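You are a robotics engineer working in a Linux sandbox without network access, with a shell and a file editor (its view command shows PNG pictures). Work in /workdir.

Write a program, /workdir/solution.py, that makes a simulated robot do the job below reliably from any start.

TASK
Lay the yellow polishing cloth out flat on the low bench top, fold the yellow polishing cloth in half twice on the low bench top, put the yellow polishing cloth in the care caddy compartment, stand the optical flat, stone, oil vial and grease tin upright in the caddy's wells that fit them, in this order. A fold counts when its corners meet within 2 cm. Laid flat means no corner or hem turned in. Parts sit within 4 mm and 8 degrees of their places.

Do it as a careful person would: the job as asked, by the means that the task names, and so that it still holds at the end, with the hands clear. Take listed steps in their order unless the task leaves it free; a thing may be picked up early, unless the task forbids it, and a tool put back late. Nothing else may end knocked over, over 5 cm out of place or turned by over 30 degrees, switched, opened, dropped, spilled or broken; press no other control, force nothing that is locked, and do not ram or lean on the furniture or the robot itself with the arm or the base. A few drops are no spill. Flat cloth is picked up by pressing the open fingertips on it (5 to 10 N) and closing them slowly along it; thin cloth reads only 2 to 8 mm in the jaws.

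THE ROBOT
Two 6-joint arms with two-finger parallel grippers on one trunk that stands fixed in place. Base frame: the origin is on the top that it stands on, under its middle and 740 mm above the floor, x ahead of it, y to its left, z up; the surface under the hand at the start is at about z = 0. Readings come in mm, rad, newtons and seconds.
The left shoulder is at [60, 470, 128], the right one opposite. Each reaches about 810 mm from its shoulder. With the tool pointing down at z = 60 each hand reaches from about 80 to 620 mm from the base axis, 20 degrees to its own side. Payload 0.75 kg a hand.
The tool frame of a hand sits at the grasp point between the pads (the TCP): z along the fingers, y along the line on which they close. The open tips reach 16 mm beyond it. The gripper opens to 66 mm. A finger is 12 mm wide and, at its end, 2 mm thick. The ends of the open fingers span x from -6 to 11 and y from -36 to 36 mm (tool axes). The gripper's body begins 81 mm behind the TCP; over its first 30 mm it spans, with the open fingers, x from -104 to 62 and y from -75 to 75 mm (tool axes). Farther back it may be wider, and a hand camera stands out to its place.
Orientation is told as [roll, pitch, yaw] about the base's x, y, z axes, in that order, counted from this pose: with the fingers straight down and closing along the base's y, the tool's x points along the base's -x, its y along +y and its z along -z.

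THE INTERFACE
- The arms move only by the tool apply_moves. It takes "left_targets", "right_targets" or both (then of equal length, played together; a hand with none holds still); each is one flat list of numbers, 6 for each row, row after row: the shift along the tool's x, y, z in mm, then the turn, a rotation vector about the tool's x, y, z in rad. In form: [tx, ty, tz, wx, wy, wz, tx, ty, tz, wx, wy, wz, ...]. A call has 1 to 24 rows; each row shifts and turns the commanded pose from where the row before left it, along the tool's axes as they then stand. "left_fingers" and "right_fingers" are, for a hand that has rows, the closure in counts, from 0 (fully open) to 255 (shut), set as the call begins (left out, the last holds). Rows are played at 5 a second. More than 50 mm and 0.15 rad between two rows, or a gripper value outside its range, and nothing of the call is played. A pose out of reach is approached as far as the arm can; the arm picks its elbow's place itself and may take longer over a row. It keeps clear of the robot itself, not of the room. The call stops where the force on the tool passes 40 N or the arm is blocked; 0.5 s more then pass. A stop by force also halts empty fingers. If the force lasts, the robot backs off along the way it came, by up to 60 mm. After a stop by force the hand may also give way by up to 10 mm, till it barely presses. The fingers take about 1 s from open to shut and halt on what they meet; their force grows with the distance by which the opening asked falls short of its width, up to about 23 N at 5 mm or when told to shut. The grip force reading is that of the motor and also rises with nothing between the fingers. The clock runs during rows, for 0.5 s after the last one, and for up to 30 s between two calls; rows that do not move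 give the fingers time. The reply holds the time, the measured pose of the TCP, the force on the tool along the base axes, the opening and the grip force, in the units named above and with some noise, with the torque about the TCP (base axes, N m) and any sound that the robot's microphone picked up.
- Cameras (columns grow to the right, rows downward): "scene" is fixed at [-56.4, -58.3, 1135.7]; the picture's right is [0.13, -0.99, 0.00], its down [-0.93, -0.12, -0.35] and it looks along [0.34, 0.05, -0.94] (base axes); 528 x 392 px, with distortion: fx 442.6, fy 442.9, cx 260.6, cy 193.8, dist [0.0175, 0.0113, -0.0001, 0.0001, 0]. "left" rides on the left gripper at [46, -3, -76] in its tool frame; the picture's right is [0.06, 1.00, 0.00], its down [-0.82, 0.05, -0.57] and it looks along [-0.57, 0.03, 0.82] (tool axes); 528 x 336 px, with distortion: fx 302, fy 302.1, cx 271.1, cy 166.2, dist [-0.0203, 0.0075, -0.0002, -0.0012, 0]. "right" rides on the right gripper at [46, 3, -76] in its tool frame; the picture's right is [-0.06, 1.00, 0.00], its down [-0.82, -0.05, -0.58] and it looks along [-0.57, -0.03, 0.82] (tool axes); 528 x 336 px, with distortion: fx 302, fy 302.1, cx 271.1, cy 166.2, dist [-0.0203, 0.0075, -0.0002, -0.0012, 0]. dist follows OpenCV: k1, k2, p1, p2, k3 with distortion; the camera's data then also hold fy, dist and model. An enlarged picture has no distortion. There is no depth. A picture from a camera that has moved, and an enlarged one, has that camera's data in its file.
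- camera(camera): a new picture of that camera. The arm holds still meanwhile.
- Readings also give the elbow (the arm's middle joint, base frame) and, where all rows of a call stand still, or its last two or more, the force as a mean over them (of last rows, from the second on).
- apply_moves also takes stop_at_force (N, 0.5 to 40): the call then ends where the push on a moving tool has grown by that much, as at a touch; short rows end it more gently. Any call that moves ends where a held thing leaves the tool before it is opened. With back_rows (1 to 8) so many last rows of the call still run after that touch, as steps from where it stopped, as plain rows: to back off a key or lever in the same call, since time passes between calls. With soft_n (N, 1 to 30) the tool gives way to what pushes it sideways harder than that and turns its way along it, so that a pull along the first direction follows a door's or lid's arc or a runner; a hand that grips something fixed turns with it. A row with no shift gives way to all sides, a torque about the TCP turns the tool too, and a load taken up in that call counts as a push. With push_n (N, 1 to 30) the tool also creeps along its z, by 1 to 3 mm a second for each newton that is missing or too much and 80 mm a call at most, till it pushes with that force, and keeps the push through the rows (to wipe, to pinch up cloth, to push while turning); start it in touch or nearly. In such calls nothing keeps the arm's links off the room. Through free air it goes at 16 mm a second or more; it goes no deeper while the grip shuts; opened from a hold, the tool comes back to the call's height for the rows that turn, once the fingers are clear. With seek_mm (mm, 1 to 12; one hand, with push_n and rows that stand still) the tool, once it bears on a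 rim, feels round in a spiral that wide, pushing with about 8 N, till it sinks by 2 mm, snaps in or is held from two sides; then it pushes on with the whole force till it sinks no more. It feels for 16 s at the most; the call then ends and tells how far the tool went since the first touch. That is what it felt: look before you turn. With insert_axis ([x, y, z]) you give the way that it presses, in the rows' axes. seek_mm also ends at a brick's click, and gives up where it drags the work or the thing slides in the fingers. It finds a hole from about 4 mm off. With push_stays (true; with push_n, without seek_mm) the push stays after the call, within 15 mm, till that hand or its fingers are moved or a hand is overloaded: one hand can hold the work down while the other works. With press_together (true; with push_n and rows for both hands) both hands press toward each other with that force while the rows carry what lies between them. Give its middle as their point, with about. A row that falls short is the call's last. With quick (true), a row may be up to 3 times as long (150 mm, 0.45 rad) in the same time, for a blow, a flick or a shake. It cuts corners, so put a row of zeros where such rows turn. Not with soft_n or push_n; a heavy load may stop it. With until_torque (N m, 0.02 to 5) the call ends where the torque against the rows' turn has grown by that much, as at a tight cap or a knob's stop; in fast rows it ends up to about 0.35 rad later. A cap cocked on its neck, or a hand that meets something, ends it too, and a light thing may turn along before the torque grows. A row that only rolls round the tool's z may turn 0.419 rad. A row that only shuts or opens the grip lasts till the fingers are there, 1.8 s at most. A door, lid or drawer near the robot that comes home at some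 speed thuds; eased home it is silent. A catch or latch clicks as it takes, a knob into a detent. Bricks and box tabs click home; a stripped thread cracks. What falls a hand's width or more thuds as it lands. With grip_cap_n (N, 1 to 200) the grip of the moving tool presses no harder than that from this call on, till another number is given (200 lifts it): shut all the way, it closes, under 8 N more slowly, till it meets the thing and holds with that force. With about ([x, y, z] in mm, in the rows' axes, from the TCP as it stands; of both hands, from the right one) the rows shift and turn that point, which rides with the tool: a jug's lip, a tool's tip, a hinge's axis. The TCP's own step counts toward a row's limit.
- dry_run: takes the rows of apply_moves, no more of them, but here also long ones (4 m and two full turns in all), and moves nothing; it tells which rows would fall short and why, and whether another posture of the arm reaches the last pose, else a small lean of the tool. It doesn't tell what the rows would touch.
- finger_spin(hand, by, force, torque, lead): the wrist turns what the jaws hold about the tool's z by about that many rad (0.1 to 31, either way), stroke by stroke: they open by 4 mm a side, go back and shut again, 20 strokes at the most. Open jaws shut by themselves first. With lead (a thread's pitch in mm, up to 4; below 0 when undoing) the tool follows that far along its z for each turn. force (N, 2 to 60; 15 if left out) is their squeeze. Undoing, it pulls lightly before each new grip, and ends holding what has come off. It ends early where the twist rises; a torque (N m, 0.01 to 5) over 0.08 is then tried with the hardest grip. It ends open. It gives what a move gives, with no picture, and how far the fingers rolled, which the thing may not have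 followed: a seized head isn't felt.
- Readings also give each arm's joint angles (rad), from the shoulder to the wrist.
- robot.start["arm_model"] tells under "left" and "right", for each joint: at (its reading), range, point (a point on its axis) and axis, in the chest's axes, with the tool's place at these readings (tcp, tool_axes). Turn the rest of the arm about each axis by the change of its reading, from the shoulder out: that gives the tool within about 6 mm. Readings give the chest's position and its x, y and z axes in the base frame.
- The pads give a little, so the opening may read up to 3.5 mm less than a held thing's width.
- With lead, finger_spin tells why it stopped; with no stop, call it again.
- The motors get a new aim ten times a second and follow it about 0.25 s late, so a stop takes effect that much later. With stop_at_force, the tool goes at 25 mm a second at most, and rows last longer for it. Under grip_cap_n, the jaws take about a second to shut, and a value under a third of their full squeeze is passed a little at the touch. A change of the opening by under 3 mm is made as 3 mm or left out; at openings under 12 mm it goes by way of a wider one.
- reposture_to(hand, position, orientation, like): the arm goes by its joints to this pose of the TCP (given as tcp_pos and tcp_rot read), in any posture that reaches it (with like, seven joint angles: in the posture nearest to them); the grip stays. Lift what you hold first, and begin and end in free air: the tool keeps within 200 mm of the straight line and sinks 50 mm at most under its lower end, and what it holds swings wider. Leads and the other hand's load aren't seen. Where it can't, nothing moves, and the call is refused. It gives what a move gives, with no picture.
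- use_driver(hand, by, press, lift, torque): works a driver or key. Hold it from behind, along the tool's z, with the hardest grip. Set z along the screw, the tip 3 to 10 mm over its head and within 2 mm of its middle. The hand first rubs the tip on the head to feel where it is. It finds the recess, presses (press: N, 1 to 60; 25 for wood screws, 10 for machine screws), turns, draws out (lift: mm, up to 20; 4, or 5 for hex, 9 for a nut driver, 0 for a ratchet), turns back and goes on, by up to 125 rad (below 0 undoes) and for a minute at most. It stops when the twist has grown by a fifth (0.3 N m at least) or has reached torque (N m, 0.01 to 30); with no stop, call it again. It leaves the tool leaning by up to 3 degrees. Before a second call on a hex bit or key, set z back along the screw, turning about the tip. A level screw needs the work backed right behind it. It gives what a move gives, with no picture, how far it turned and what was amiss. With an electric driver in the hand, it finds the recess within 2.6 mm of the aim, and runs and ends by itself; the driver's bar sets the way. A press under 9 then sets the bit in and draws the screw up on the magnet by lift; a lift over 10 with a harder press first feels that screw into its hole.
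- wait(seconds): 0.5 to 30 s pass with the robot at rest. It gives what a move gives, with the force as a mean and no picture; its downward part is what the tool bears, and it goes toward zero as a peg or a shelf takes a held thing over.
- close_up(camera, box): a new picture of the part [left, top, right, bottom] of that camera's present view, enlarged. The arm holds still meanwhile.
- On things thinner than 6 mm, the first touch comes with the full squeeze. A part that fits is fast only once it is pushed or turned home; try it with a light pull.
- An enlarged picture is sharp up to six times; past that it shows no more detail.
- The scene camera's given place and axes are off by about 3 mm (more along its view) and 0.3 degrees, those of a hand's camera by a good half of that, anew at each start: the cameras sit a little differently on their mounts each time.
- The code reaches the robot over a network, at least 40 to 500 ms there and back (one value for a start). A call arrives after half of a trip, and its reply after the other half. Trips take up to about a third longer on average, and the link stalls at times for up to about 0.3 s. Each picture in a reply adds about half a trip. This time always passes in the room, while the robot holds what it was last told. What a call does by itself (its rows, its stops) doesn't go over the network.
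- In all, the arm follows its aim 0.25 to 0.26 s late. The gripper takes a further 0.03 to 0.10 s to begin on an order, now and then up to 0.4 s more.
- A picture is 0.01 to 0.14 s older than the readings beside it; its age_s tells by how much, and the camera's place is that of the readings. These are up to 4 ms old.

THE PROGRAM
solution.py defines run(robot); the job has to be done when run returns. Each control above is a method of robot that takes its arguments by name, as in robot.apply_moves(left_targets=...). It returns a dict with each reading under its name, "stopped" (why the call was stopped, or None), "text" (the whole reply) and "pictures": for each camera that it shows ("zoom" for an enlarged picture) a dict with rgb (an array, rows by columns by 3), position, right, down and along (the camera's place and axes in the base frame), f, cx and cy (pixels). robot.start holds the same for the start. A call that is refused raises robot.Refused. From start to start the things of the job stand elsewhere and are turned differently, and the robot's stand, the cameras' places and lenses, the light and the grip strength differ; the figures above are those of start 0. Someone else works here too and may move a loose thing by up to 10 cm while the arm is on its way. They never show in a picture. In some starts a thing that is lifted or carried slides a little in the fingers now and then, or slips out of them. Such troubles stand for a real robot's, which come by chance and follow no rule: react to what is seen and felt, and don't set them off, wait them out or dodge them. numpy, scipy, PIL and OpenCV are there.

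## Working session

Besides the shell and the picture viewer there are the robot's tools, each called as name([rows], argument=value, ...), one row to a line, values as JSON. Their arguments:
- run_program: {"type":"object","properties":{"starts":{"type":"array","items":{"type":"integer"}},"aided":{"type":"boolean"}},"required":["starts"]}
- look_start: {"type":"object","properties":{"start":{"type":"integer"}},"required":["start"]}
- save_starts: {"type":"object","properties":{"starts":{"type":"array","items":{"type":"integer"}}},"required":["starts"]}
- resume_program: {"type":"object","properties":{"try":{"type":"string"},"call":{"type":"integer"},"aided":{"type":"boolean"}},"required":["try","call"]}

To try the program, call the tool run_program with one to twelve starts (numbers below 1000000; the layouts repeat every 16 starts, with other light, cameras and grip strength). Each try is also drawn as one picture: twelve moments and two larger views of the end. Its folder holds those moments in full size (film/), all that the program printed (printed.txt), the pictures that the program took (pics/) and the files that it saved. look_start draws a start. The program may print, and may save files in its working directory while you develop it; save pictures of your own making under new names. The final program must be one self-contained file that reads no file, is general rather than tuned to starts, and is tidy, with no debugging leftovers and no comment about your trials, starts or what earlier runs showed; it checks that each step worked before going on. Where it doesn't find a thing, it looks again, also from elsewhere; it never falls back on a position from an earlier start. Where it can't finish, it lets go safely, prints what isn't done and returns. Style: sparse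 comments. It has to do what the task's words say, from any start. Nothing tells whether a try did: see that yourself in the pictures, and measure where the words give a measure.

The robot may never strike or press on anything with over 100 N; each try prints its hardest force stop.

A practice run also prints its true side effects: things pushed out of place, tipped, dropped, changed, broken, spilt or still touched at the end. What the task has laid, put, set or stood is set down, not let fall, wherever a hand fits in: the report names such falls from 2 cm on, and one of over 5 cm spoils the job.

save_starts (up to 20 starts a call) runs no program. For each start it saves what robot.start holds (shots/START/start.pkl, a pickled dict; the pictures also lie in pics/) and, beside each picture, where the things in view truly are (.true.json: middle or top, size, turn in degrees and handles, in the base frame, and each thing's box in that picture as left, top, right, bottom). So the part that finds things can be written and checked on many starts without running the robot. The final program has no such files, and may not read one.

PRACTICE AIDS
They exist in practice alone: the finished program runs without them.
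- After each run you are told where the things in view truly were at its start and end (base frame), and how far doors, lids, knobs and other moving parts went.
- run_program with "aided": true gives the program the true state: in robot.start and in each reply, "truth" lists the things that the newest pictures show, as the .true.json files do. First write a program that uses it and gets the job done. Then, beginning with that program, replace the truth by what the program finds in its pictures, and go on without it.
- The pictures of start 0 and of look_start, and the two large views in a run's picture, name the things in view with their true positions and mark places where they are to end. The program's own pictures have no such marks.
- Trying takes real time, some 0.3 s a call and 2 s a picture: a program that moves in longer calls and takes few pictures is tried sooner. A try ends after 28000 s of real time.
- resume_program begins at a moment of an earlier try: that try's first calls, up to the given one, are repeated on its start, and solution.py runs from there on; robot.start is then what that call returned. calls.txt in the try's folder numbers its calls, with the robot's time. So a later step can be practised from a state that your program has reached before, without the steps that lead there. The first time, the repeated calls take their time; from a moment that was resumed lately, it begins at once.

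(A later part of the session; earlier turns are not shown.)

```bash
cd /workdir && ls src exp dev && wc -l src/*.py && cat src/00_base.py
```

```text
dev:
halo.py
lib.py
m.png
m0.png
m1.png
m2.png
m3.png
mont.py
raw.py
t_cad.py
t_cad2.py
t_cal.py
t_cal2.py
t_cal3.py
t_free.py
t_fric.py
t_kin.py
t_stiff.py
t_tip.py
t_tip2.py

exp:
dbg.py
e10.py
e11.py
e12.py
e13.py
e14.py
e15.py
e16.py
e17.py
e18.py
e19.py
e2.py
e20.py
e21.py
e22.py
e23.py
e24.py
e25.py
e26.py
e27.py
e3.py
e4.py
e5.py
e6.py
e7.py
e8.py
e9.py
var.txt

src:
00_base.py
10_rig.py
20_see.py
30_job.py
40_cloth.py
  270 src/00_base.py
  233 src/10_rig.py
  238 src/20_see.py
  102 src/30_job.py
  158 src/40_cloth.py
 1001 total
import math

import cv2
import numpy as np
from scipy import ndimage, optimize
from scipy.spatial.transform import Rotation

HANDS = ("left", "right")
UP = np.array([0.0, 0.0, 1.0])
DOWN_AXES = np.diag([-1.0, 1.0, -1.0])
FULL_OPEN = 66.0
FINGER_END = np.array([2.5, 0.0, 16.0])


class Failed(Exception):
    pass


def other(hand):
    return HANDS[1 - HANDS.index(hand)]


# ---------------------------------------------------------------- geometry

def vec(*a):
    return np.array(a, float)


def norm(v):
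    return float(np.linalg.norm(v))


def unit(v):
    return np.asarray(v, float) / max(norm(v), 1e-9)


def at(p, z):
    return vec(p[0], p[1], z)


def heading(a):
    return vec(math.cos(a), math.sin(a), 0.0)


def bearing(v):
    return math.atan2(v[1], v[0])


def wrap(a, period=2 * math.pi):
    return (a + period / 2) % period - period / 2


def turn(v):
    return cv2.Rodrigues(np.asarray(v, float))[0]


def turn_of(R):
    return Rotation.from_matrix(R).as_rotvec()


def pose(p, R):
    T = np.eye(4)
    T[:3, :3], T[:3, 3] = R, p
    return T


def inv(T):
    return pose(-T[:3, :3].T @ T[:3, 3], T[:3, :3].T)


def apply(T, P):
    return np.asarray(P, float) @ T[:3, :3].T + T[:3, 3]


def shifted(T, d):
    return pose(T[:3, 3] + d, T[:3, :3])


def pointing_down(yaw=0.0, lean=(0.0, 0.0)):
    """Tool axes turned by yaw, the fingers then leaning toward the level vector lean (rad)."""
    return turn([lean[1], -lean[0], 0.0]) @ turn([0.0, 0.0, yaw]) @ DOWN_AXES


def between(A, B, s):
    w = turn_of(A[:3, :3].T @ B[:3, :3])
    return pose(A[:3, 3] + s * (B[:3, 3] - A[:3, 3]), A[:3, :3] @ turn(s * w))


# ---------------------------------------------------------------- cameras

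class View:
    def __init__(self, pic):
        self.rgb = np.ascontiguousarray(pic["rgb"])
        self.h, self.w = self.rgb.shape[:2]
        self.K = np.array([[pic["f"], 0, pic["cx"]], [0, pic.get("fy", pic["f"]), pic["cy"]], [0, 0, 1.0]])
        if pic.get("dist") is not None:
            self.rgb = cv2.undistort(self.rgb, self.K, np.asarray(pic["dist"], float))
        u, _, v = np.linalg.svd(np.column_stack([pic["right"], pic["down"], pic["along"]]))
        self.T = pose(pic["position"], u @ v)

    @property
    def eye(self):
        return self.T[:3, 3]

    def project(self, P):
        c = (np.asarray(P, float) - self.eye) @ self.T[:3, :3]
        return (c / np.maximum(c[..., 2:], 1e-3) @ self.K.T)[..., :2]

    def rays(self, uv):
        uv = np.asarray(uv, float)
        return np.concatenate([uv, np.ones(uv.shape[:-1] + (1,))], -1) @ np.linalg.inv(self.K).T @ self.T[:3, :3].T

    def on_level(self, uv, z=0.0):
        d = self.rays(uv)
        return self.eye + d * ((z - self.eye[2]) / np.minimum(d[..., 2:], -1e-3))

    def homography(self, z=0.0):
        R = self.T[:3, :3].T
        return self.K @ np.column_stack([R[:, 0], R[:, 1], R @ (z * UP - self.eye)])


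class Grid:
    """A top view: rows run along x, columns along y."""

    def __init__(self, lo, hi, cell=1.0):
        self.lo, self.cell = np.array(lo[:2], float), cell
        self.shape = tuple(int(n) for n in np.ceil((np.array(hi[:2]) - self.lo) / cell))
        self.A = np.array([[0, cell, self.lo[0]], [cell, 0, self.lo[1]], [0, 0, 1.0]])

    def to_world(self, cr):
        return np.asarray(cr, float)[..., ::-1] * self.cell + self.lo

    def to_cell(self, P):
        return ((np.asarray(P, float)[..., :2] - self.lo) / self.cell)[..., ::-1]

    def points(self):
        return self.to_world(np.stack(np.meshgrid(np.arange(self.shape[1]), np.arange(self.shape[0])), -1))

    def warp(self, view, image, z=0.0):
        return cv2.warpPerspective(image, view.homography(z) @ self.A, self.shape[::-1],
                                   flags=cv2.INTER_LINEAR | cv2.WARP_INVERSE_MAP)

    def sample(self, image, P, outside=0.0):
        cr = self.to_cell(P)
        return ndimage.map_coordinates(image, [cr[..., 1], cr[..., 0]], order=1, cval=outside, output=float)

    def fill(self, polygon, image=None):
        image = np.zeros(self.shape, np.uint8) if image is None else image
        return cv2.fillPoly(image, [np.round(self.to_cell(polygon) * 8).astype(np.int32)], 1, shift=3)


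def disc(radius):
    n = 2 * int(round(radius)) + 1
    return cv2.getStructuringElement(cv2.MORPH_ELLIPSE, (n, n))


class Speckles:
    """The bench top's grain as the scene camera sees it; a hand camera finds its place on it."""

    def __init__(self, views, grid):
        self.grid = grid
        self.map, self.known = np.zeros(grid.shape, np.float32), np.zeros(grid.shape, bool)
        for view in views:
            grain, ok = self.grain(view, grid, view.rgb)
            self.map[ok] = grain[ok]
            self.known |= ok

    @staticmethod
    def grain(view, grid, rgb):
        top = grid.warp(view, rgb).astype(np.float32)
        grey = top.mean(2) + 1
        if not (grey > 5).any():
            return np.zeros(grid.shape, np.float32), np.zeros(grid.shape, bool)
        ok = (grey > 0.55 * np.percentile(grey[grey > 5], 85)) & (np.ptp(top, axis=2) < 0.3 * grey)
        d = np.dstack([grid.points() - view.eye[:2], np.full(grid.shape, -view.eye[2])])
        ok &= (d @ view.T[:3, 2] > 10) & ((d * d).sum(2) < 2.2 * view.eye[2] * view.K[0, 0])
        ok = cv2.erode(ok.astype(np.uint8), np.ones((13, 13), np.uint8)) > 0
        level = np.log(grey)
        fine = cv2.GaussianBlur(level, (0, 0), 0.9) - cv2.GaussianBlur(level, (0, 0), 2.5)
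        return np.clip(fine, -0.06, 0.06) * ok, ok

    def matches(self, view, reach, half=18):
        """Rows of (x, y as the view places a patch; x, y where it lies on the map)."""
        c = self.grid.to_cell(view.on_level([view.w / 2, view.h / 4]))[::-1].round().astype(int)
        lo, hi = np.maximum(c - 260, 0), np.minimum(c + 260, self.grid.shape)
        if (hi - lo).min() < 2 * (half + reach) + 2:
            return np.zeros((0, 4))
        part = np.s_[lo[0]:hi[0], lo[1]:hi[1]]
        grid = Grid(self.grid.lo + lo, self.grid.lo + hi - 0.5)
        grain, ok = self.grain(view, grid, cv2.GaussianBlur(view.rgb, (0, 0), 0.8))
        ground, span = self.map[part], half + reach
        cover = cv2.blur((ok & self.known[part]).astype(np.float32), (2 * half, 2 * half))
        found = []
        for r, c in np.argwhere(cover[span:-span:12, span:-span:12] > 0.6) * 12 + span:
            s = cv2.matchTemplate(ground[r - span:r + span, c - span:c + span],
                                  grain[r - half:r + half, c - half:c + half], cv2.TM_CCOEFF_NORMED)
            _, best, _, (j, i) = cv2.minMaxLoc(s)
            if best > 0.45 and 0 < i < 2 * reach and 0 < j < 2 * reach:
                peak = lambda a, b: 0.5 * (a - b) / (a - 2 * best + b - 1e-9)
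                move = vec(j - reach + peak(s[i, j - 1], s[i, j + 1]), i - reach + peak(s[i - 1, j], s[i + 1, j]))
                found.append([*grid.to_world([c, r]), *grid.to_world(move + [c, r])])
        return np.array(found).reshape(-1, 4)


# ---------------------------------------------------------------- arms

class Arm:
    """Kinematics, and a fitted model of where the hand truly is when it reads a pose."""
    JOINTS = [0, 1, 3, 4, 5, 6]
    SPREAD = np.r_[0.01, 0.01, 0.01, 0.04, 0.04, 0.04, [3.0] * 3, [0.005] * 3, [1.5] * 3, [0.004] * 3]

    def __init__(self, model, chest):
        pick = lambda key: np.array([model[key][j] for j in self.JOINTS], float)
        q, points = pick("at"), pick("point") + chest
        self.limits, self.side, self.shoulder = pick("range"), pick("axis")[0][2], points[1]
        upper = points[2] - self.shoulder
        self.upper, self.fore = norm(upper), norm(points[4] - points[2])
        self.hand = norm(model["tcp"] + chest - points[4])
        self.crook = math.atan2(upper @ heading(self.side * q[0]), upper[2]) - q[1]
        self.fit, self.doubt = np.zeros(len(self.SPREAD)), np.eye(len(self.SPREAD))

    def inverse(self, T):
        """Joint angles (elbow up, wrist bent down), and their axes and places."""
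        wrist = T[:3, 3] - self.hand * T[:3, 2]
        w = wrist - self.shoulder
        d = np.clip(norm(w), 60.0, self.upper + self.fore - 0.01)
        swing = bearing(w)
        lift = math.atan2(math.hypot(w[0], w[1]), w[2])
        lift -= math.acos((self.upper ** 2 + d * d - self.fore ** 2) / (2 * self.upper * d))
        bend = math.pi - math.acos((self.upper ** 2 + self.fore ** 2 - d * d) / (2 * self.upper * self.fore))
        F = turn([0, 0, swing]) @ turn([0, lift + bend, 0])
        M = F.T @ T[:3, :3]
        roll, twist = math.atan2(M[1, 2], M[0, 2]), math.atan2(M[2, 1], -M[2, 0])
        pitch = math.acos(max(-1.0, min(1.0, M[2, 2])))
        q = vec(self.side * swing, lift - self.crook, bend + self.crook, self.side * roll, pitch, self.side * twist)
        axes = np.array([UP, F[:, 1], F[:, 1], F[:, 2], F @ heading(roll + math.pi / 2), T[:3, 2]])
        return q, axes, np.array([self.shoulder, self.shoulder, wrist - self.fore * F[:, 2], wrist, wrist, wrist])

    def margin(self, T):
        """How far (rad) a pose is from joint ends, a stretched elbow and a straight wrist."""
        q = self.inverse(T)[0]
        ends = min(np.min(q - self.limits[:, 0]), np.min(self.limits[:, 1] - q))
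        return float(min(ends - 0.05, q[2] - self.crook - 0.35, q[4] - 0.2, 2.0 - abs(q[3]), 1.9 - abs(q[0])))

    def sensitivity(self, T):
        _, axes, points = self.inverse(T)
        p, R, E, O = T[:3, 3], T[:3, :3], np.eye(3), np.zeros((3, 3))
        return np.block([[np.cross(axes, p - points).T, E, np.cross(E, p).T, R, O], [axes.T, O, E, O, R]]) * self.SPREAD

    def true(self, T, sign=1.0):
        e = sign * self.sensitivity(T) @ self.fit
        return pose(T[:3, 3] + e[:3], turn(e[3:]) @ T[:3, :3])

    def read(self, T):
        guess = self.true(T, -1.0)
        return guess @ inv(self.true(guess)) @ T

    def learn(self, T, error, spread):
        J = self.sensitivity(T)
        S = J @ self.doubt @ J.T + spread + np.diag([0.5 ** 2] * 3 + [0.002 ** 2] * 3)
        miss = error - J @ self.fit
        if miss @ np.linalg.solve(S, miss) > 60:
            return False
        gain = self.doubt @ J.T @ np.linalg.inv(S)
        self.fit, self.doubt = self.fit + gain @ miss, self.doubt - gain @ J @ self.doubt
        return True

    def uncertainty(self, T):
        J = self.sensitivity(T)[:3]
        return math.sqrt(np.trace(J @ self.doubt @ J.T))
```

```bash
cd /workdir && cat src/10_rig.py
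```

```text
# ---------------------------------------------------------------- motion and looking

class Rig:
    def __init__(self, robot):
        self.robot = robot
        self.state = dict(robot.start)
        chest = np.array(self.state["chest position"], float)
        self.arm = {h: Arm(robot.start["arm_model"][h], chest) for h in HANDS}
        self.scene = self.picture("scene")
        self.speckles = None
        self.mount_error = {h: np.zeros(3) for h in HANDS}

    def call(self, name, **args):
        reply = getattr(self.robot, name)(**args)
        self.state.update({k: v for k, v in reply.items() if k != "pictures"})
        return reply

    def reading(self, hand):
        R = Rotation.from_euler("xyz", self.state[hand + "_tcp_rot"]).as_matrix() @ DOWN_AXES
        return pose(self.state[hand + "_tcp_pos"], R)

    def where(self, hand):
        return self.arm[hand].true(self.reading(hand))

    def width(self, hand):
        return self.state[hand + "_grip_width"]

    def force(self, hand):
        return np.array(self.state[hand + "_wrist_force"], float)

    def picture(self, camera):
        return View(self.call("camera", camera=camera)["pictures"][camera])

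    def zoom(self, points):
        """A close-up of the scene camera that holds these points."""
        uv = self.scene.project(points)
        size = vec(self.scene.w, self.scene.h)
        half = size / 2 * np.clip((np.ptp(uv, axis=0) / size).max() + 0.01, 1 / 6, 1.0)
        mid = np.clip((uv.min(0) + uv.max(0)) / 2, half, size - half)
        box = [int(round(b)) for b in (*(mid - half), *(mid + half))]
        return View(self.call("close_up", camera="scene", box=box)["pictures"]["zoom"])

    def tiles(self, lo, hi, span=330.0):
        """Close-ups that cover this part of the bench, each about span mm wide."""
        size = vec(self.scene.w, self.scene.h)
        uv = self.scene.project(np.dstack([Grid(lo, np.add(hi, 20), 20).points()] * 2)[..., :3] * [1, 1, 0]).reshape(-1, 2)
        uv = uv[((uv > 0) & (uv < size)).all(1)]
        mid = at(np.add(lo, hi) / 2, 0)
        box = size * np.clip(span * self.scene.K[0, 0] / norm(mid - self.scene.eye) / size[0], 1 / 6, 1.0)
        counts = np.maximum(1, np.ceil((np.ptp(uv, axis=0) - 0.1 * box) / (0.9 * box))).astype(int)
        slack = np.minimum(np.ptp(uv, axis=0) - box, 0) / 2
        starts = [np.linspace(uv[:, k].min() + slack[k], uv[:, k].max() - box[k] - slack[k], counts[k]) for k in (0, 1)]
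        views = []
        for corner in ((u, v) for v in starts[1] for u in starts[0]):
            corner = np.clip(corner, 0, size - box)
            if ((uv > corner + 0.08 * box) & (uv < corner + 0.92 * box)).all(1).any():
                edges = [int(round(b)) for b in (*corner, *(corner + box))]
                views.append(View(self.call("close_up", camera="scene", box=edges)["pictures"]["zoom"]))
        return views

    def sight_fingers(self, hand):
        """Finds how the hand's camera truly sits, from where it sees the fingers' edges."""
        view = self.picture(hand)
        view.T = inv(self.reading(hand)) @ view.T
        P, D, half = [], [], self.width(hand) / 2 + 0.65
        for s in (-1, 1):
            rim = np.array([[14.1, half + 14.1, -14], [7.8, half + 2.1, 16], [7.8, half, 16],
                            [-2.1, half, 16], [-9.6, half + 1.2, -14]]) * [1, s, 1]
            for a, b in (rim[0:2], rim[2:4], rim[3:5]):
                marks = np.linspace(0.12, 0.88, 12)
                P += [a + (b - a) * t for t in marks]
                D += [s * unit(b - a)] * len(marks)
        P, D = np.array(P), np.array(D)
        x, share = fit_edges([view], lambda x, _: (P + x, D, np.tile(np.eye(3), (len(P), 1, 1))),
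                             [0, 0, 0], [2, 2, 2], (5, 3, 1.5, 1), darker=True)
        if share > 0.7:
            self.mount_error[hand] = x
        return share > 0.7

    def look(self, hand, learn=True):
        """A picture of the hand's camera, placed where it truly is."""
        view = self.picture(hand)
        T, arm = self.reading(hand), self.arm[hand]
        view.mount = shifted(inv(T) @ view.T, -self.mount_error[hand])
        view.T = arm.true(T) @ view.mount
        view.fixed = bool(learn) and self.speckles is not None and self.locate(view, T, arm)
        view.T = arm.true(T) @ view.mount
        return view

    def locate(self, view, T, arm):
        x = arm.sensitivity(T) @ arm.fit
        for reach in (32, 8, 3) if arm.uncertainty(T) > 2.5 else (10, 3):
            m = self.speckles.matches(view, reach)
            if len(m) >= 12 and reach > 8:
                agree = cv2.estimateAffine2D(m[:, :2].copy(), m[:, 2:].copy(), ransacReprojThreshold=2.0)[1]
                m = m[agree.ravel() > 0]
            if len(m) < 12:
                return False
            uv = view.project(np.c_[m[:, :2], np.zeros(len(m))])

            def misses(x):
                view.T = pose(T[:3, 3] + x[:3], turn(x[3:]) @ T[:3, :3]) @ view.mount
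                return np.r_[((view.on_level(uv)[:, :2] - m[:, 2:]) / 0.4).ravel(), x[:3] / 15, x[3:] / 0.1]

            fit = optimize.least_squares(misses, x, loss="soft_l1", x_scale=[1, 1, 1, 0.01, 0.01, 0.01])
            x = fit.x
            misses(x)
        return len(m) >= 25 and arm.learn(T, x, 2 * np.linalg.inv(fit.jac.T @ fit.jac))

    def play(self, paths, fingers=None, **options):
        """Plays equally long lists of poses, one row each; returns why it stopped, if it did."""
        rows = {}
        for hand, path in paths.items():
            last, rows[hand] = self.reading(hand), []
            for T in path:
                if T is not None and self.arm[hand].margin(T) < -0.15:
                    raise Failed("the %s hand cannot reach %s" % (hand, T[:3, 3].round()))
                T = last if T is None else self.arm[hand].read(T)
                D = inv(last) @ T
                rows[hand].append([*D[:3, 3], *turn_of(D[:3, :3])])
                last = T
        for i in range(0, len(next(iter(rows.values()))), 24):
            args = {h + "_targets": [round(float(x), 5) for r in rows[h][i:i + 24] for x in r] for h in rows}
            for hand, opening in (fingers or {}).items():
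                args[hand + "_fingers"] = int(np.clip(round(255 * (1 - opening / FULL_OPEN)), 0, 255))
            stopped = self.call("apply_moves", **args, **options)["stopped"]
            if stopped:
                return stopped
        return None

    def follow(self, ways, step=40.0, twist=0.13, fingers=None, **options):
        """Moves through way points (equally many for each hand) at up to step mm a row."""
        last = {h: self.where(h) for h in ways}
        paths = {h: [] for h in ways}
        for goals in zip(*ways.values()):
            goals = dict(zip(ways, goals))
            gaps = [inv(last[h]) @ goals[h] for h in ways]
            n = max(1, *(math.ceil(max(norm(D[:3, 3]) / step, norm(turn_of(D[:3, :3])) / twist)) for D in gaps))
            for h in ways:
                paths[h] += [between(last[h], goals[h], (i + 1) / n) for i in range(n)]
            last = goals
        return self.play(paths, fingers, **options)

    def lower(self, goals, heights, **options):
        """Comes down on the goals in stages, aiming anew each time, as the joints lag."""
        for z in heights:
            stopped = self.follow({h: [shifted(T, z * UP)] for h, T in goals.items()}, 13.0, **options)
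            if stopped:
                return stopped
        return None

    def grip(self, openings, rows=5, **options):
        return self.play({h: [None] * rows for h in openings}, openings, **options)

    def swing(self, hand, A, B, count=12):
        """Way points from A to B that turn about the shoulder and keep the wrist within its range."""
        arm = self.arm[hand]
        c = at(arm.shoulder, 0)
        spin = lambda angle: pose(c - turn([0, 0, angle]) @ c, turn([0, 0, angle]))
        ends = []
        for T in (A, B):
            angle = bearing(T[:3, 3] - arm.hand * T[:3, 2] - c)
            roll = arm.side * arm.inverse(T)[0][5]
            ends.append((angle, roll, spin(-angle) @ T @ pose(0, turn([0, 0, -roll]))))
        (a, r, A0), (b, s, B0) = ends
        return [spin(a + (b - a) * t) @ between(A0, B0, t) @ pose(0, turn([0, 0, r + (s - r) * t]))
                for t in np.linspace(0, 1, count + 1)[1:]]

    def within_reach(self, hand, T):
        """The pose, drawn toward the shoulder if it lies too far out."""
        arm = self.arm[hand]
        w = T[:3, 3] - arm.hand * T[:3, 2] - arm.shoulder
        most = (arm.upper + arm.fore) * math.cos(0.19)
        if norm(w) <= most:
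            return T
        flat = math.hypot(w[0], w[1])
        return shifted(T, at(w, 0) * (math.sqrt(max(most ** 2 - w[2] ** 2, 1.0)) / flat - 1))

    def travel(self, goals, height=150.0, step=44.0, fingers=None):
        """Up to the height, across, and down to the goals; two hands keep a gap while they turn."""
        ways, last = {}, {}
        for hand, B in goals.items():
            ends = [{h: self.where(h) for h in HANDS}, {**{h: self.where(h) for h in HANDS}, **goals}]
            high = []
            for end in ends:
                gap = at(end[hand][:3, 3] - end[other(hand)][:3, 3], 0)
                aside = unit(gap) * np.clip((300 - norm(gap)) / 2, 0, 70) * (len(goals) > 1)
                high.append(shifted(end[hand], aside + UP * max(0.0, height - end[hand][2, 3])))
            A = ends[0][hand]
            far = norm((B - A)[:2, 3]) + 300 * norm(turn_of(A[:3, :3].T @ B[:3, :3])) > 15
            way = [shifted(A, UP * (high[0] - A)[2, 3]), high[0]] + self.swing(hand, *high, count=6) if far else [A] * 8
            ways[hand] = [self.within_reach(hand, T) for T in way]
            last[hand] = [self.within_reach(hand, shifted(B, UP * (way[-1] - B)[2, 3] * far)), B]
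        stopped = self.follow(ways, step, fingers=fingers)
        astray = any(norm(ways[h][-1][:3, 3] - self.where(h)[:3, 3]) > 60 for h in goals)
        stopped = stopped or astray or self.follow(last, step)
        if stopped or any(norm(B[:3, 3] - self.where(h)[:3, 3]) > 25 for h, B in goals.items()):
            raise Failed("a hand did not get to its place")

    def park(self, *hands):
        goals = {}
        for hand in hands or HANDS:
            arm = self.arm[hand]
            out = -1.05 * arm.side
            goals[hand] = pose(at(arm.shoulder + 290 * heading(out), 250), pointing_down(out))
        goals = {h: T for h, T in goals.items() if norm(T[:3, 3] - self.where(h)[:3, 3]) > 30}
        if goals:
            self.travel(goals, 200.0)


def tip_pose(tip, R):
    return pose(tip - R @ FINGER_END, R)


def tip_of(T):
    return apply(T, FINGER_END)


def leaning(yaw, lean):
    """Tool axes whose closing line stays level while the fingers lean toward the yaw."""
    return pointing_down(yaw, heading(yaw)[:2] * lean)


def stretch_to(arm, tip, R, most=575.0):
    """The pose with its fingertips at tip, leaning away from the shoulder as far as reach demands."""
    out = unit(at(tip - arm.shoulder, 0))
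    for extra in np.arange(0, 1.6, 0.02):
        T = tip_pose(tip, turn(np.cross(out, UP) * extra) @ R)
        if norm(T[:3, 3] - arm.hand * T[:3, 2] - arm.shoulder) <= most:
            break
    return T
```

```bash
cd /workdir && cat src/20_see.py src/30_job.py
```

```text
# ---------------------------------------------------------------- finding things

BENCH = Grid((0, -760), (720, 640), 4.0)
CADDY_HALF = vec(115, 150)
CADDY_TOP, CADDY_FLOOR = 22.0, 5.0
TRAY_MID, TRAY_HALF = vec(0, -35), 108.4
WELLS = {"flat": (vec(-84.1, 112), 23.3), "stone": (vec(-21.3, 112), vec(10.5, 26.5)),
         "vial": (vec(30.5, 112), 15.3), "tin": (vec(88.4, 112), 19.3)}


def white_of(view):
    """The bench top's colour in this picture."""
    top = BENCH.warp(view, view.rgb)[20:140, 70:320].reshape(-1, 3).astype(float)
    top = top[top.min(1) > 40]
    top = top[np.ptp(top, axis=1) < 0.3 * top.mean(1)]
    if len(top) < 30:
        return np.full(3, 200.0)
    return np.median(top[top.mean(1) >= np.percentile(top.mean(1), 40)], axis=0)


def colours(view, white):
    """Masks of the colours that the things have."""
    hue, sat, val = cv2.split(cv2.cvtColor((view.rgb / white).astype(np.float32), cv2.COLOR_RGB2HSV))
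    band = lambda lo, hi: (hue - lo) % 360 < hi - lo
    return {"yellow": band(35, 66) & (sat > 0.42) & (val > 0.16),
            "wood": band(12, 35) & (sat > 0.3) & (sat < 0.7) & (val > 0.42),
            "green": band(95, 175) & (sat > 0.18) & (val > 0.12),
            "red": band(-20, 11) & (sat > 0.3) & (val > 0.2),
            "blue": band(200, 245) & (sat > 0.42) & (val > 0.12),
            "slate": (sat < 0.3) & (val > 0.4) & (val < 0.75),
            "dark": (val < 0.42) & (sat < 0.42),
            "light": (sat < 0.2) & (val > 0.72)}


def rectangle(mid, half):
    return np.asarray(mid, float) + np.array([[-1, -1], [1, -1], [1, 1], [-1, 1]]) * half


def circle(mid, radius, count=32):
    a = np.linspace(0, 2 * math.pi, count, endpoint=False)
    return np.asarray(mid, float) + radius * np.c_[np.cos(a), np.sin(a)]


def level(P, z=0.0):
    P = np.asarray(P, float)
    return np.concatenate([P[..., :2], np.full(P.shape[:-1] + (1,), z)], -1)


def flat_pose(x, y, yaw, z=0.0):
    return pose(vec(x, y, z), turn([0, 0, yaw]))


def yaw_of(T):
    return bearing(T[:3, 0])


def along_outline(polygon, spacing=6.0, skip=3.0):
    """Points on a counter-clockwise polygon's sides, and the sides' outward normals."""
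    points, normals = [], []
    for a, b in zip(polygon, np.roll(polygon, -1, 0)):
        d, length = unit(b - a), norm(b - a)
        marks = np.linspace(skip, length - skip, max(2, int(length / spacing))) if length > 3 * skip else [length / 2]
        points += [a + d * s for s in marks]
        normals += [(d[1], -d[0])] * len(marks)
    return np.array(points), np.array(normals)


def best_match(layers, reach, yaws):
    """The level pose at which painted patterns fit top views best; layers are (top view, paint(grid, pose))."""
    n = math.ceil(reach / BENCH.cell)
    patch = Grid(-np.full(2, n * BENCH.cell), np.full(2, (n + 0.5) * BENCH.cell), BENCH.cell)
    best = (-np.inf, None)
    for yaw in yaws:
        T = flat_pose(0, 0, yaw)
        score = sum(cv2.filter2D(top, -1, paint(patch, T).astype(np.float32), borderType=cv2.BORDER_CONSTANT)
                    for top, paint in layers)
        _, most, _, cell = cv2.minMaxLoc(score)
        if most > best[0]:
            best = (most, flat_pose(*BENCH.to_world(cell), yaw))
    return best[0] * BENCH.cell ** 2, best[1]


def edge_offsets(view, uv, normals, reach, darker=False):
    """How far (px) along each normal the strongest edge lies, and how strong it is."""
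    steps = np.arange(-reach - 1, reach + 1.01, 0.5)
    path = (uv[:, None] + normals[:, None] * steps[:, None]).astype(np.float32)
    profile = np.sqrt(cv2.remap(view.rgb.astype(np.float32), path[..., 0], path[..., 1], cv2.INTER_LINEAR))
    slope = ndimage.gaussian_filter1d(profile, 1.6, axis=1, order=1)
    strength = (np.maximum(-slope.sum(2), 0) / 1.7 if darker else np.linalg.norm(slope, axis=2))[:, 1:-1]
    steps = steps[1:-1]
    i = np.argmax(strength * np.exp(-0.5 * (steps / reach) ** 2), axis=1).clip(1, len(steps) - 2)
    a, b, c = (strength[np.arange(len(i)), i + k] for k in (-1, 0, 1))
    inside = ((path > 1) & (path < [view.w - 2, view.h - 2])).all((1, 2))
    peak = (b >= a) & (b >= c) & inside
    return steps[i] + 0.25 * ((a - c) / np.minimum(a - 2 * b + c, -1e-6)).clip(-2, 2), b * peak


def fit_edges(views, edges, x, spread, reaches, darker=False):
    """Moves the parameters x till edges(x, view) -> (points, tangents, shifts by x) lie on the pictures' edges.

    Returns them with the share of points that found their edge."""
    start, x, share = np.array(x, float), np.array(x, float), 0.0
    for reach in reaches:
        rows, misses, total = [], [], 0
        for view in views:
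            P, N, shift = edges(x, view)
            uv = view.project(P)
            keep = ((uv > 3) & (uv < [view.w - 4, view.h - 4])).all(1) & ((P - view.eye) @ view.T[:3, 2] > 20)
            if getattr(view, "hidden", None) is not None:
                keep[keep] = ~view.hidden[uv[keep, 1].astype(int), uv[keep, 0].astype(int)]
            if keep.sum() < 4:
                continue
            P, N, shift, uv = P[keep], N[keep], shift[keep], uv[keep]
            tangent = view.project(P + N) - uv
            n = tangent[:, ::-1] * [1, -1] / np.linalg.norm(tangent, axis=1, keepdims=True).clip(1e-6)
            scale = np.median(view.K[0, 0] / ((P - view.eye) @ view.T[:3, 2]))
            offset, strength = edge_offsets(view, uv, n, max(2.0, reach * scale), darker)
            slopes = np.stack([((view.project(P + 0.01 * shift[:, k]) - uv) * n).sum(1) / 0.01
                               for k in range(len(x))], 1)
            good = strength > 0.12
            rows.append(slopes[good] / scale)
            misses.append(offset[good] / scale)
            total += len(P)
        if not rows or sum(map(len, misses)) < 8:
            return x, 0.0
        A, y, step = np.vstack(rows), np.concatenate(misses), np.zeros(len(x))
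        for _ in range(6):
            w = 4 / (1 + ((y - A @ step) / max(0.4, reach / 4)) ** 2)
            step = np.linalg.solve(A.T @ (A * w[:, None]) + np.diag(1 / np.square(spread)),
                                   A.T @ (w * y) + (start - x) / np.square(spread))
        x += step
        share = (abs(y - A @ step) < 0.8).sum() / total
    return x, share


def well_outline(name):
    mid, size = WELLS[name]
    return rectangle(mid, size) if name == "stone" else circle(mid, size, 40)


def paint_caddy(grid, T, wood):
    place = lambda polygon: apply(T, level(polygon))
    holes = grid.fill(place(rectangle(TRAY_MID, TRAY_HALF)))
    for name in WELLS:
        grid.fill(place(well_outline(name)), holes)
    top = grid.fill(place(rectangle((0, 0), CADDY_HALF))) * (1.0 - holes)
    return 3 * top - holes if wood else holes - top


def guess_caddy(view, white):
    masks = colours(view, white)
    layers = [(BENCH.warp(view, masks[c].astype(np.float32), CADDY_TOP), lambda g, T, w=c == "wood": paint_caddy(g, T, w))
              for c in ("wood", "green")]
    score, T = best_match(layers, 195, np.radians(np.arange(0, 360, 4)))
    return T if score > 20000 else None


def fit_rims(views, T, outlines, reaches, spread=(10, 10, 0.1)):
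    """Fits the caddy's pose to the rims of these hollows."""
    P, N = (np.vstack(a) for a in zip(*(along_outline(o, 4.0, 2.0) for o in outlines)))
    P, D = level(P, CADDY_TOP), np.cross(UP, level(N))

    def edges(x, view):
        M = flat_pose(*x)
        Q = apply(M, P)
        return Q, D @ M[:3, :3].T, np.stack([Q * 0 + (1, 0, 0), Q * 0 + (0, 1, 0), np.cross(UP, Q - M[:3, 3])], 1)

    x, share = fit_edges(views, edges, [*T[:2, 3], yaw_of(T)], spread, reaches, darker=True)
    return flat_pose(*x), share


def fit_caddy(views, T, reaches=(9, 6, 3, 2, 1.5)):
    return fit_rims(views, T, [rectangle(TRAY_MID, TRAY_HALF)] + [well_outline(n) for n in WELLS], reaches)


class Outline:
    """The cloth's outline on the bench."""

    def __init__(self, view, white):
        self.grid = Grid((-40, -640), (740, 640), 1.0)
        yellow = self.grid.warp(view, colours(view, white)["yellow"].astype(np.float32), 2.0) > 0.5
        mask = cv2.morphologyEx(yellow.astype(np.uint8), cv2.MORPH_CLOSE, disc(2))
        contours = cv2.findContours(mask, cv2.RETR_EXTERNAL, cv2.CHAIN_APPROX_NONE)[0]
        contour = max(contours, key=cv2.contourArea, default=None)
        self.area = 0.0 if contour is None else cv2.contourArea(contour)
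        if self.area < 500:
            return
        self.mask = cv2.drawContours(np.zeros_like(mask), [contour], 0, 1, -1)
        P = ndimage.gaussian_filter1d(self.grid.to_world(contour[:, 0]), 1.0, axis=0, mode="wrap")
        P = np.vstack([P, P[:1]])[::1 if cv2.contourArea(P.astype(np.float32), True) > 0 else -1]
        run = np.r_[0, np.cumsum(np.linalg.norm(np.diff(P, axis=0), axis=1))]
        self.points = np.c_[tuple(np.interp(np.arange(0, run[-1]), run, P[:, k]) for k in (0, 1))]
        self.mid = self.grid.to_world(np.argwhere(self.mask).mean(0)[::-1])

    def covers(self, P):
        return self.grid.sample(self.mask, P) > 0.5

    def angles(self, near, far):
        """The inner angle at each point, between the stretches from near to far mm on either side."""
        a, b = (np.roll(self.points, k * far, 0) - np.roll(self.points, k * near, 0) for k in (-1, 1))
        return (np.arctan2(b[:, 1], b[:, 0]) - np.arctan2(a[:, 1], a[:, 0])) % (2 * math.pi), a, b

    def straight(self, i, way, slack=6.0):
        """How far the outline runs straight from point i."""
        P = np.roll(self.points, -i, 0)
        P = (P if way > 0 else np.roll(P[::-1], 1, 0)) - P[0]
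        length = 0.0
        for k in range(20, min(len(P) // 2, 460), 4):
            d = unit(P[k])
            if abs(P[:k] @ [d[1], -d[0]]).max() > slack + 0.015 * k:
                break
            length = norm(P[k])
        return length

    def tips(self):
        """The outline's convex corners."""
        close, wide = self.angles(0, 9)[0], self.angles(0, 24)[0]
        sides, a, b = self.angles(5, 30)
        bend = close + wide
        found = []
        for i in np.flatnonzero((bend == ndimage.minimum_filter1d(bend, 41, mode="wrap")) & (wide < 2.5)):
            inward = turn([0, 0, sides[i] / 2])[:2, :2] @ unit(a[i])
            found.append({"at": self.points[i], "index": i, "angle": sides[i], "blunt": close[i] - sides[i],
                          "inward": inward, "ahead": self.straight(i, 1), "behind": self.straight(i, -1)})
        return found

    def hold_near(self, tip, toward, span):
        """Where fingers span mm apart, closing across the direction toward, find cloth near this tip."""
        side, offsets = vec(-toward[1], toward[0]), np.arange(-90.0, 91.0)
        for inset in range(14, 62, 2):
            line = tip + inset * toward + offsets[:, None] * side
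            room = ndimage.minimum_filter1d(self.covers(line).astype(np.uint8), int(span) + 4) > 0
            room &= abs(offsets) < span / 2 + 14
            if room.any():
                return line[room][np.argmin(abs(offsets[room]))]
        return tip + 40 * toward


# ---------------------------------------------------------------- the bench and the caddy

BODY = np.array([[x, y, z] for x in (-104, -50, 0, 62) for y in (-75, 0, 75) for z in (-81, -111)], float)


def hand_points(T, opening):
    """Points on the fingers and the gripper's body."""
    depth = np.array([0, 8, 16, 28, 45, 70.0])
    fingers = [[x + 0.12 * d * np.sign(x), s * (opening / 2 + t * (2 + 0.42 * d)), FINGER_END[2] - d]
               for d in depth for x in (-6, 11) for s in (-1, 1) for t in (0, 1)]
    return apply(T, fingers), apply(T, BODY)


def ease(arm, poses):
    """How comfortably the arm takes all these poses; below 0 it may not."""
    margin = min(arm.margin(T) for T in poses)
    return min(margin, 0.05 + 0.2 * margin, 0.11)


class Bench:
    def __init__(self, rig):
        self.rig = rig
        self.white = white_of(rig.scene)
        self.caddy = None

    def overview(self):
        self.rig.park()
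        self.rig.scene = self.rig.picture("scene")
        return self.rig.scene

    def find_caddy(self):
        rig = self.rig
        guess = guess_caddy(self.overview(), self.white)
        if guess is not None:
            T, share = fit_caddy([rig.zoom(apply(guess, level(rectangle((0, 0), CADDY_HALF + 15), CADDY_TOP)))], guess)
            log("caddy", T[:2, 3], math.degrees(yaw_of(T)), share)
            if share > 0.35:
                self.caddy = T
                return T
        raise Failed("the caddy is not to be seen")

    def hitches(self):
        """Stretches of wall that the fingers can grip, as (middle, outward bearing, thickness) in the caddy's frame."""
        wall = CADDY_HALF[0] - TRAY_HALF
        for s in np.arange(-84.0, 85.0, 12.0):
            yield vec(s, wall / 2 - CADDY_HALF[1]), -math.pi / 2, wall
            for side in (-1, 1):
                yield vec(side * (CADDY_HALF[0] - wall / 2), TRAY_MID[1] + s), math.pi / 2 * (1 - side), wall
        for mid, size in WELLS.values():
            rim = mid[1] + np.max(size)
            yield vec(mid[0], (rim + CADDY_HALF[1]) / 2), math.pi / 2, CADDY_HALF[1] - rim

    def plan_tow(self, start, goal):
        way, best = unit(goal[:2, 3] - start[:2, 3]), (-np.inf,)
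        for mid, outward, wall in self.hitches():
            pull = unit(start[:2, :2] @ mid) @ way
            if abs(pull) < 0.9:
                continue
            for hand, side, lean in ((h, s, k) for h in HANDS for s in (-1, 1) for k in np.arange(-0.6, 0.61, 0.15)):
                grip = tip_pose(at(mid, CADDY_TOP - 10), leaning(outward + side * math.pi / 2, lean))
                poses = [start @ grip, shifted(start @ grip, 50 * UP), goal @ grip, shifted(goal @ grip, 50 * UP)]
                comfort = ease(self.rig.arm[hand], poses)
                score = 5 * comfort - math.acos(abs(pull)) + 0.3 * (pull > 0) - 0.2 * abs(lean)
                if comfort > 0 and score > best[0]:
                    best = (score, hand, grip, wall)
        return best[1:]

    def slide_caddy(self, goal, within=12.0):
        rig = self.rig
        for _ in range(5):
            start = self.caddy
            if norm(goal[:2, 3] - start[:2, 3]) < within:
                return
            for share in (1.0, 0.75, 0.5, 0.25):
                end = between(start, goal, share)
                plan = self.plan_tow(start, end)
                if plan:
                    break
            else:
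                break
            hand, grip, wall = plan
            opening = wall + 16
            rig.travel({hand: shifted(start @ grip, 55 * UP)}, fingers={hand: FULL_OPEN})
            view = rig.look(hand)
            seen, share = fit_caddy([view], start, (5, 3, 2))
            log("tow", hand, grip[:3, 3], seen[:2, 3] - start[:2, 3], share)
            if share > 0.3 and norm(seen[:2, 3] - start[:2, 3]) < 8:
                T = start @ grip
                rig.lower({hand: T}, (30, 17, 0), fingers={hand: opening})
                rig.grip({hand: 0}, 3)
                log("  grip", rig.width(hand), wall, rig.where(hand)[:3, 3] - T[:3, 3])
                if abs(rig.width(hand) - wall) < 5:
                    stop = rig.follow({hand: [end @ grip]}, 16)
                    log("  towed", stop, rig.where(hand)[:3, 3] - (end @ grip)[:3, 3], rig.force(hand), rig.width(hand))
                    rig.follow({hand: [end @ grip]}, 16)
                rig.grip({hand: opening}, 3)
                rig.follow({hand: [shifted(rig.where(hand), 50 * UP)]}, 20)
            self.find_caddy()
        if norm(goal[:2, 3] - self.caddy[:2, 3]) > 3 * within:
            raise Failed("the caddy could not be slid")
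```

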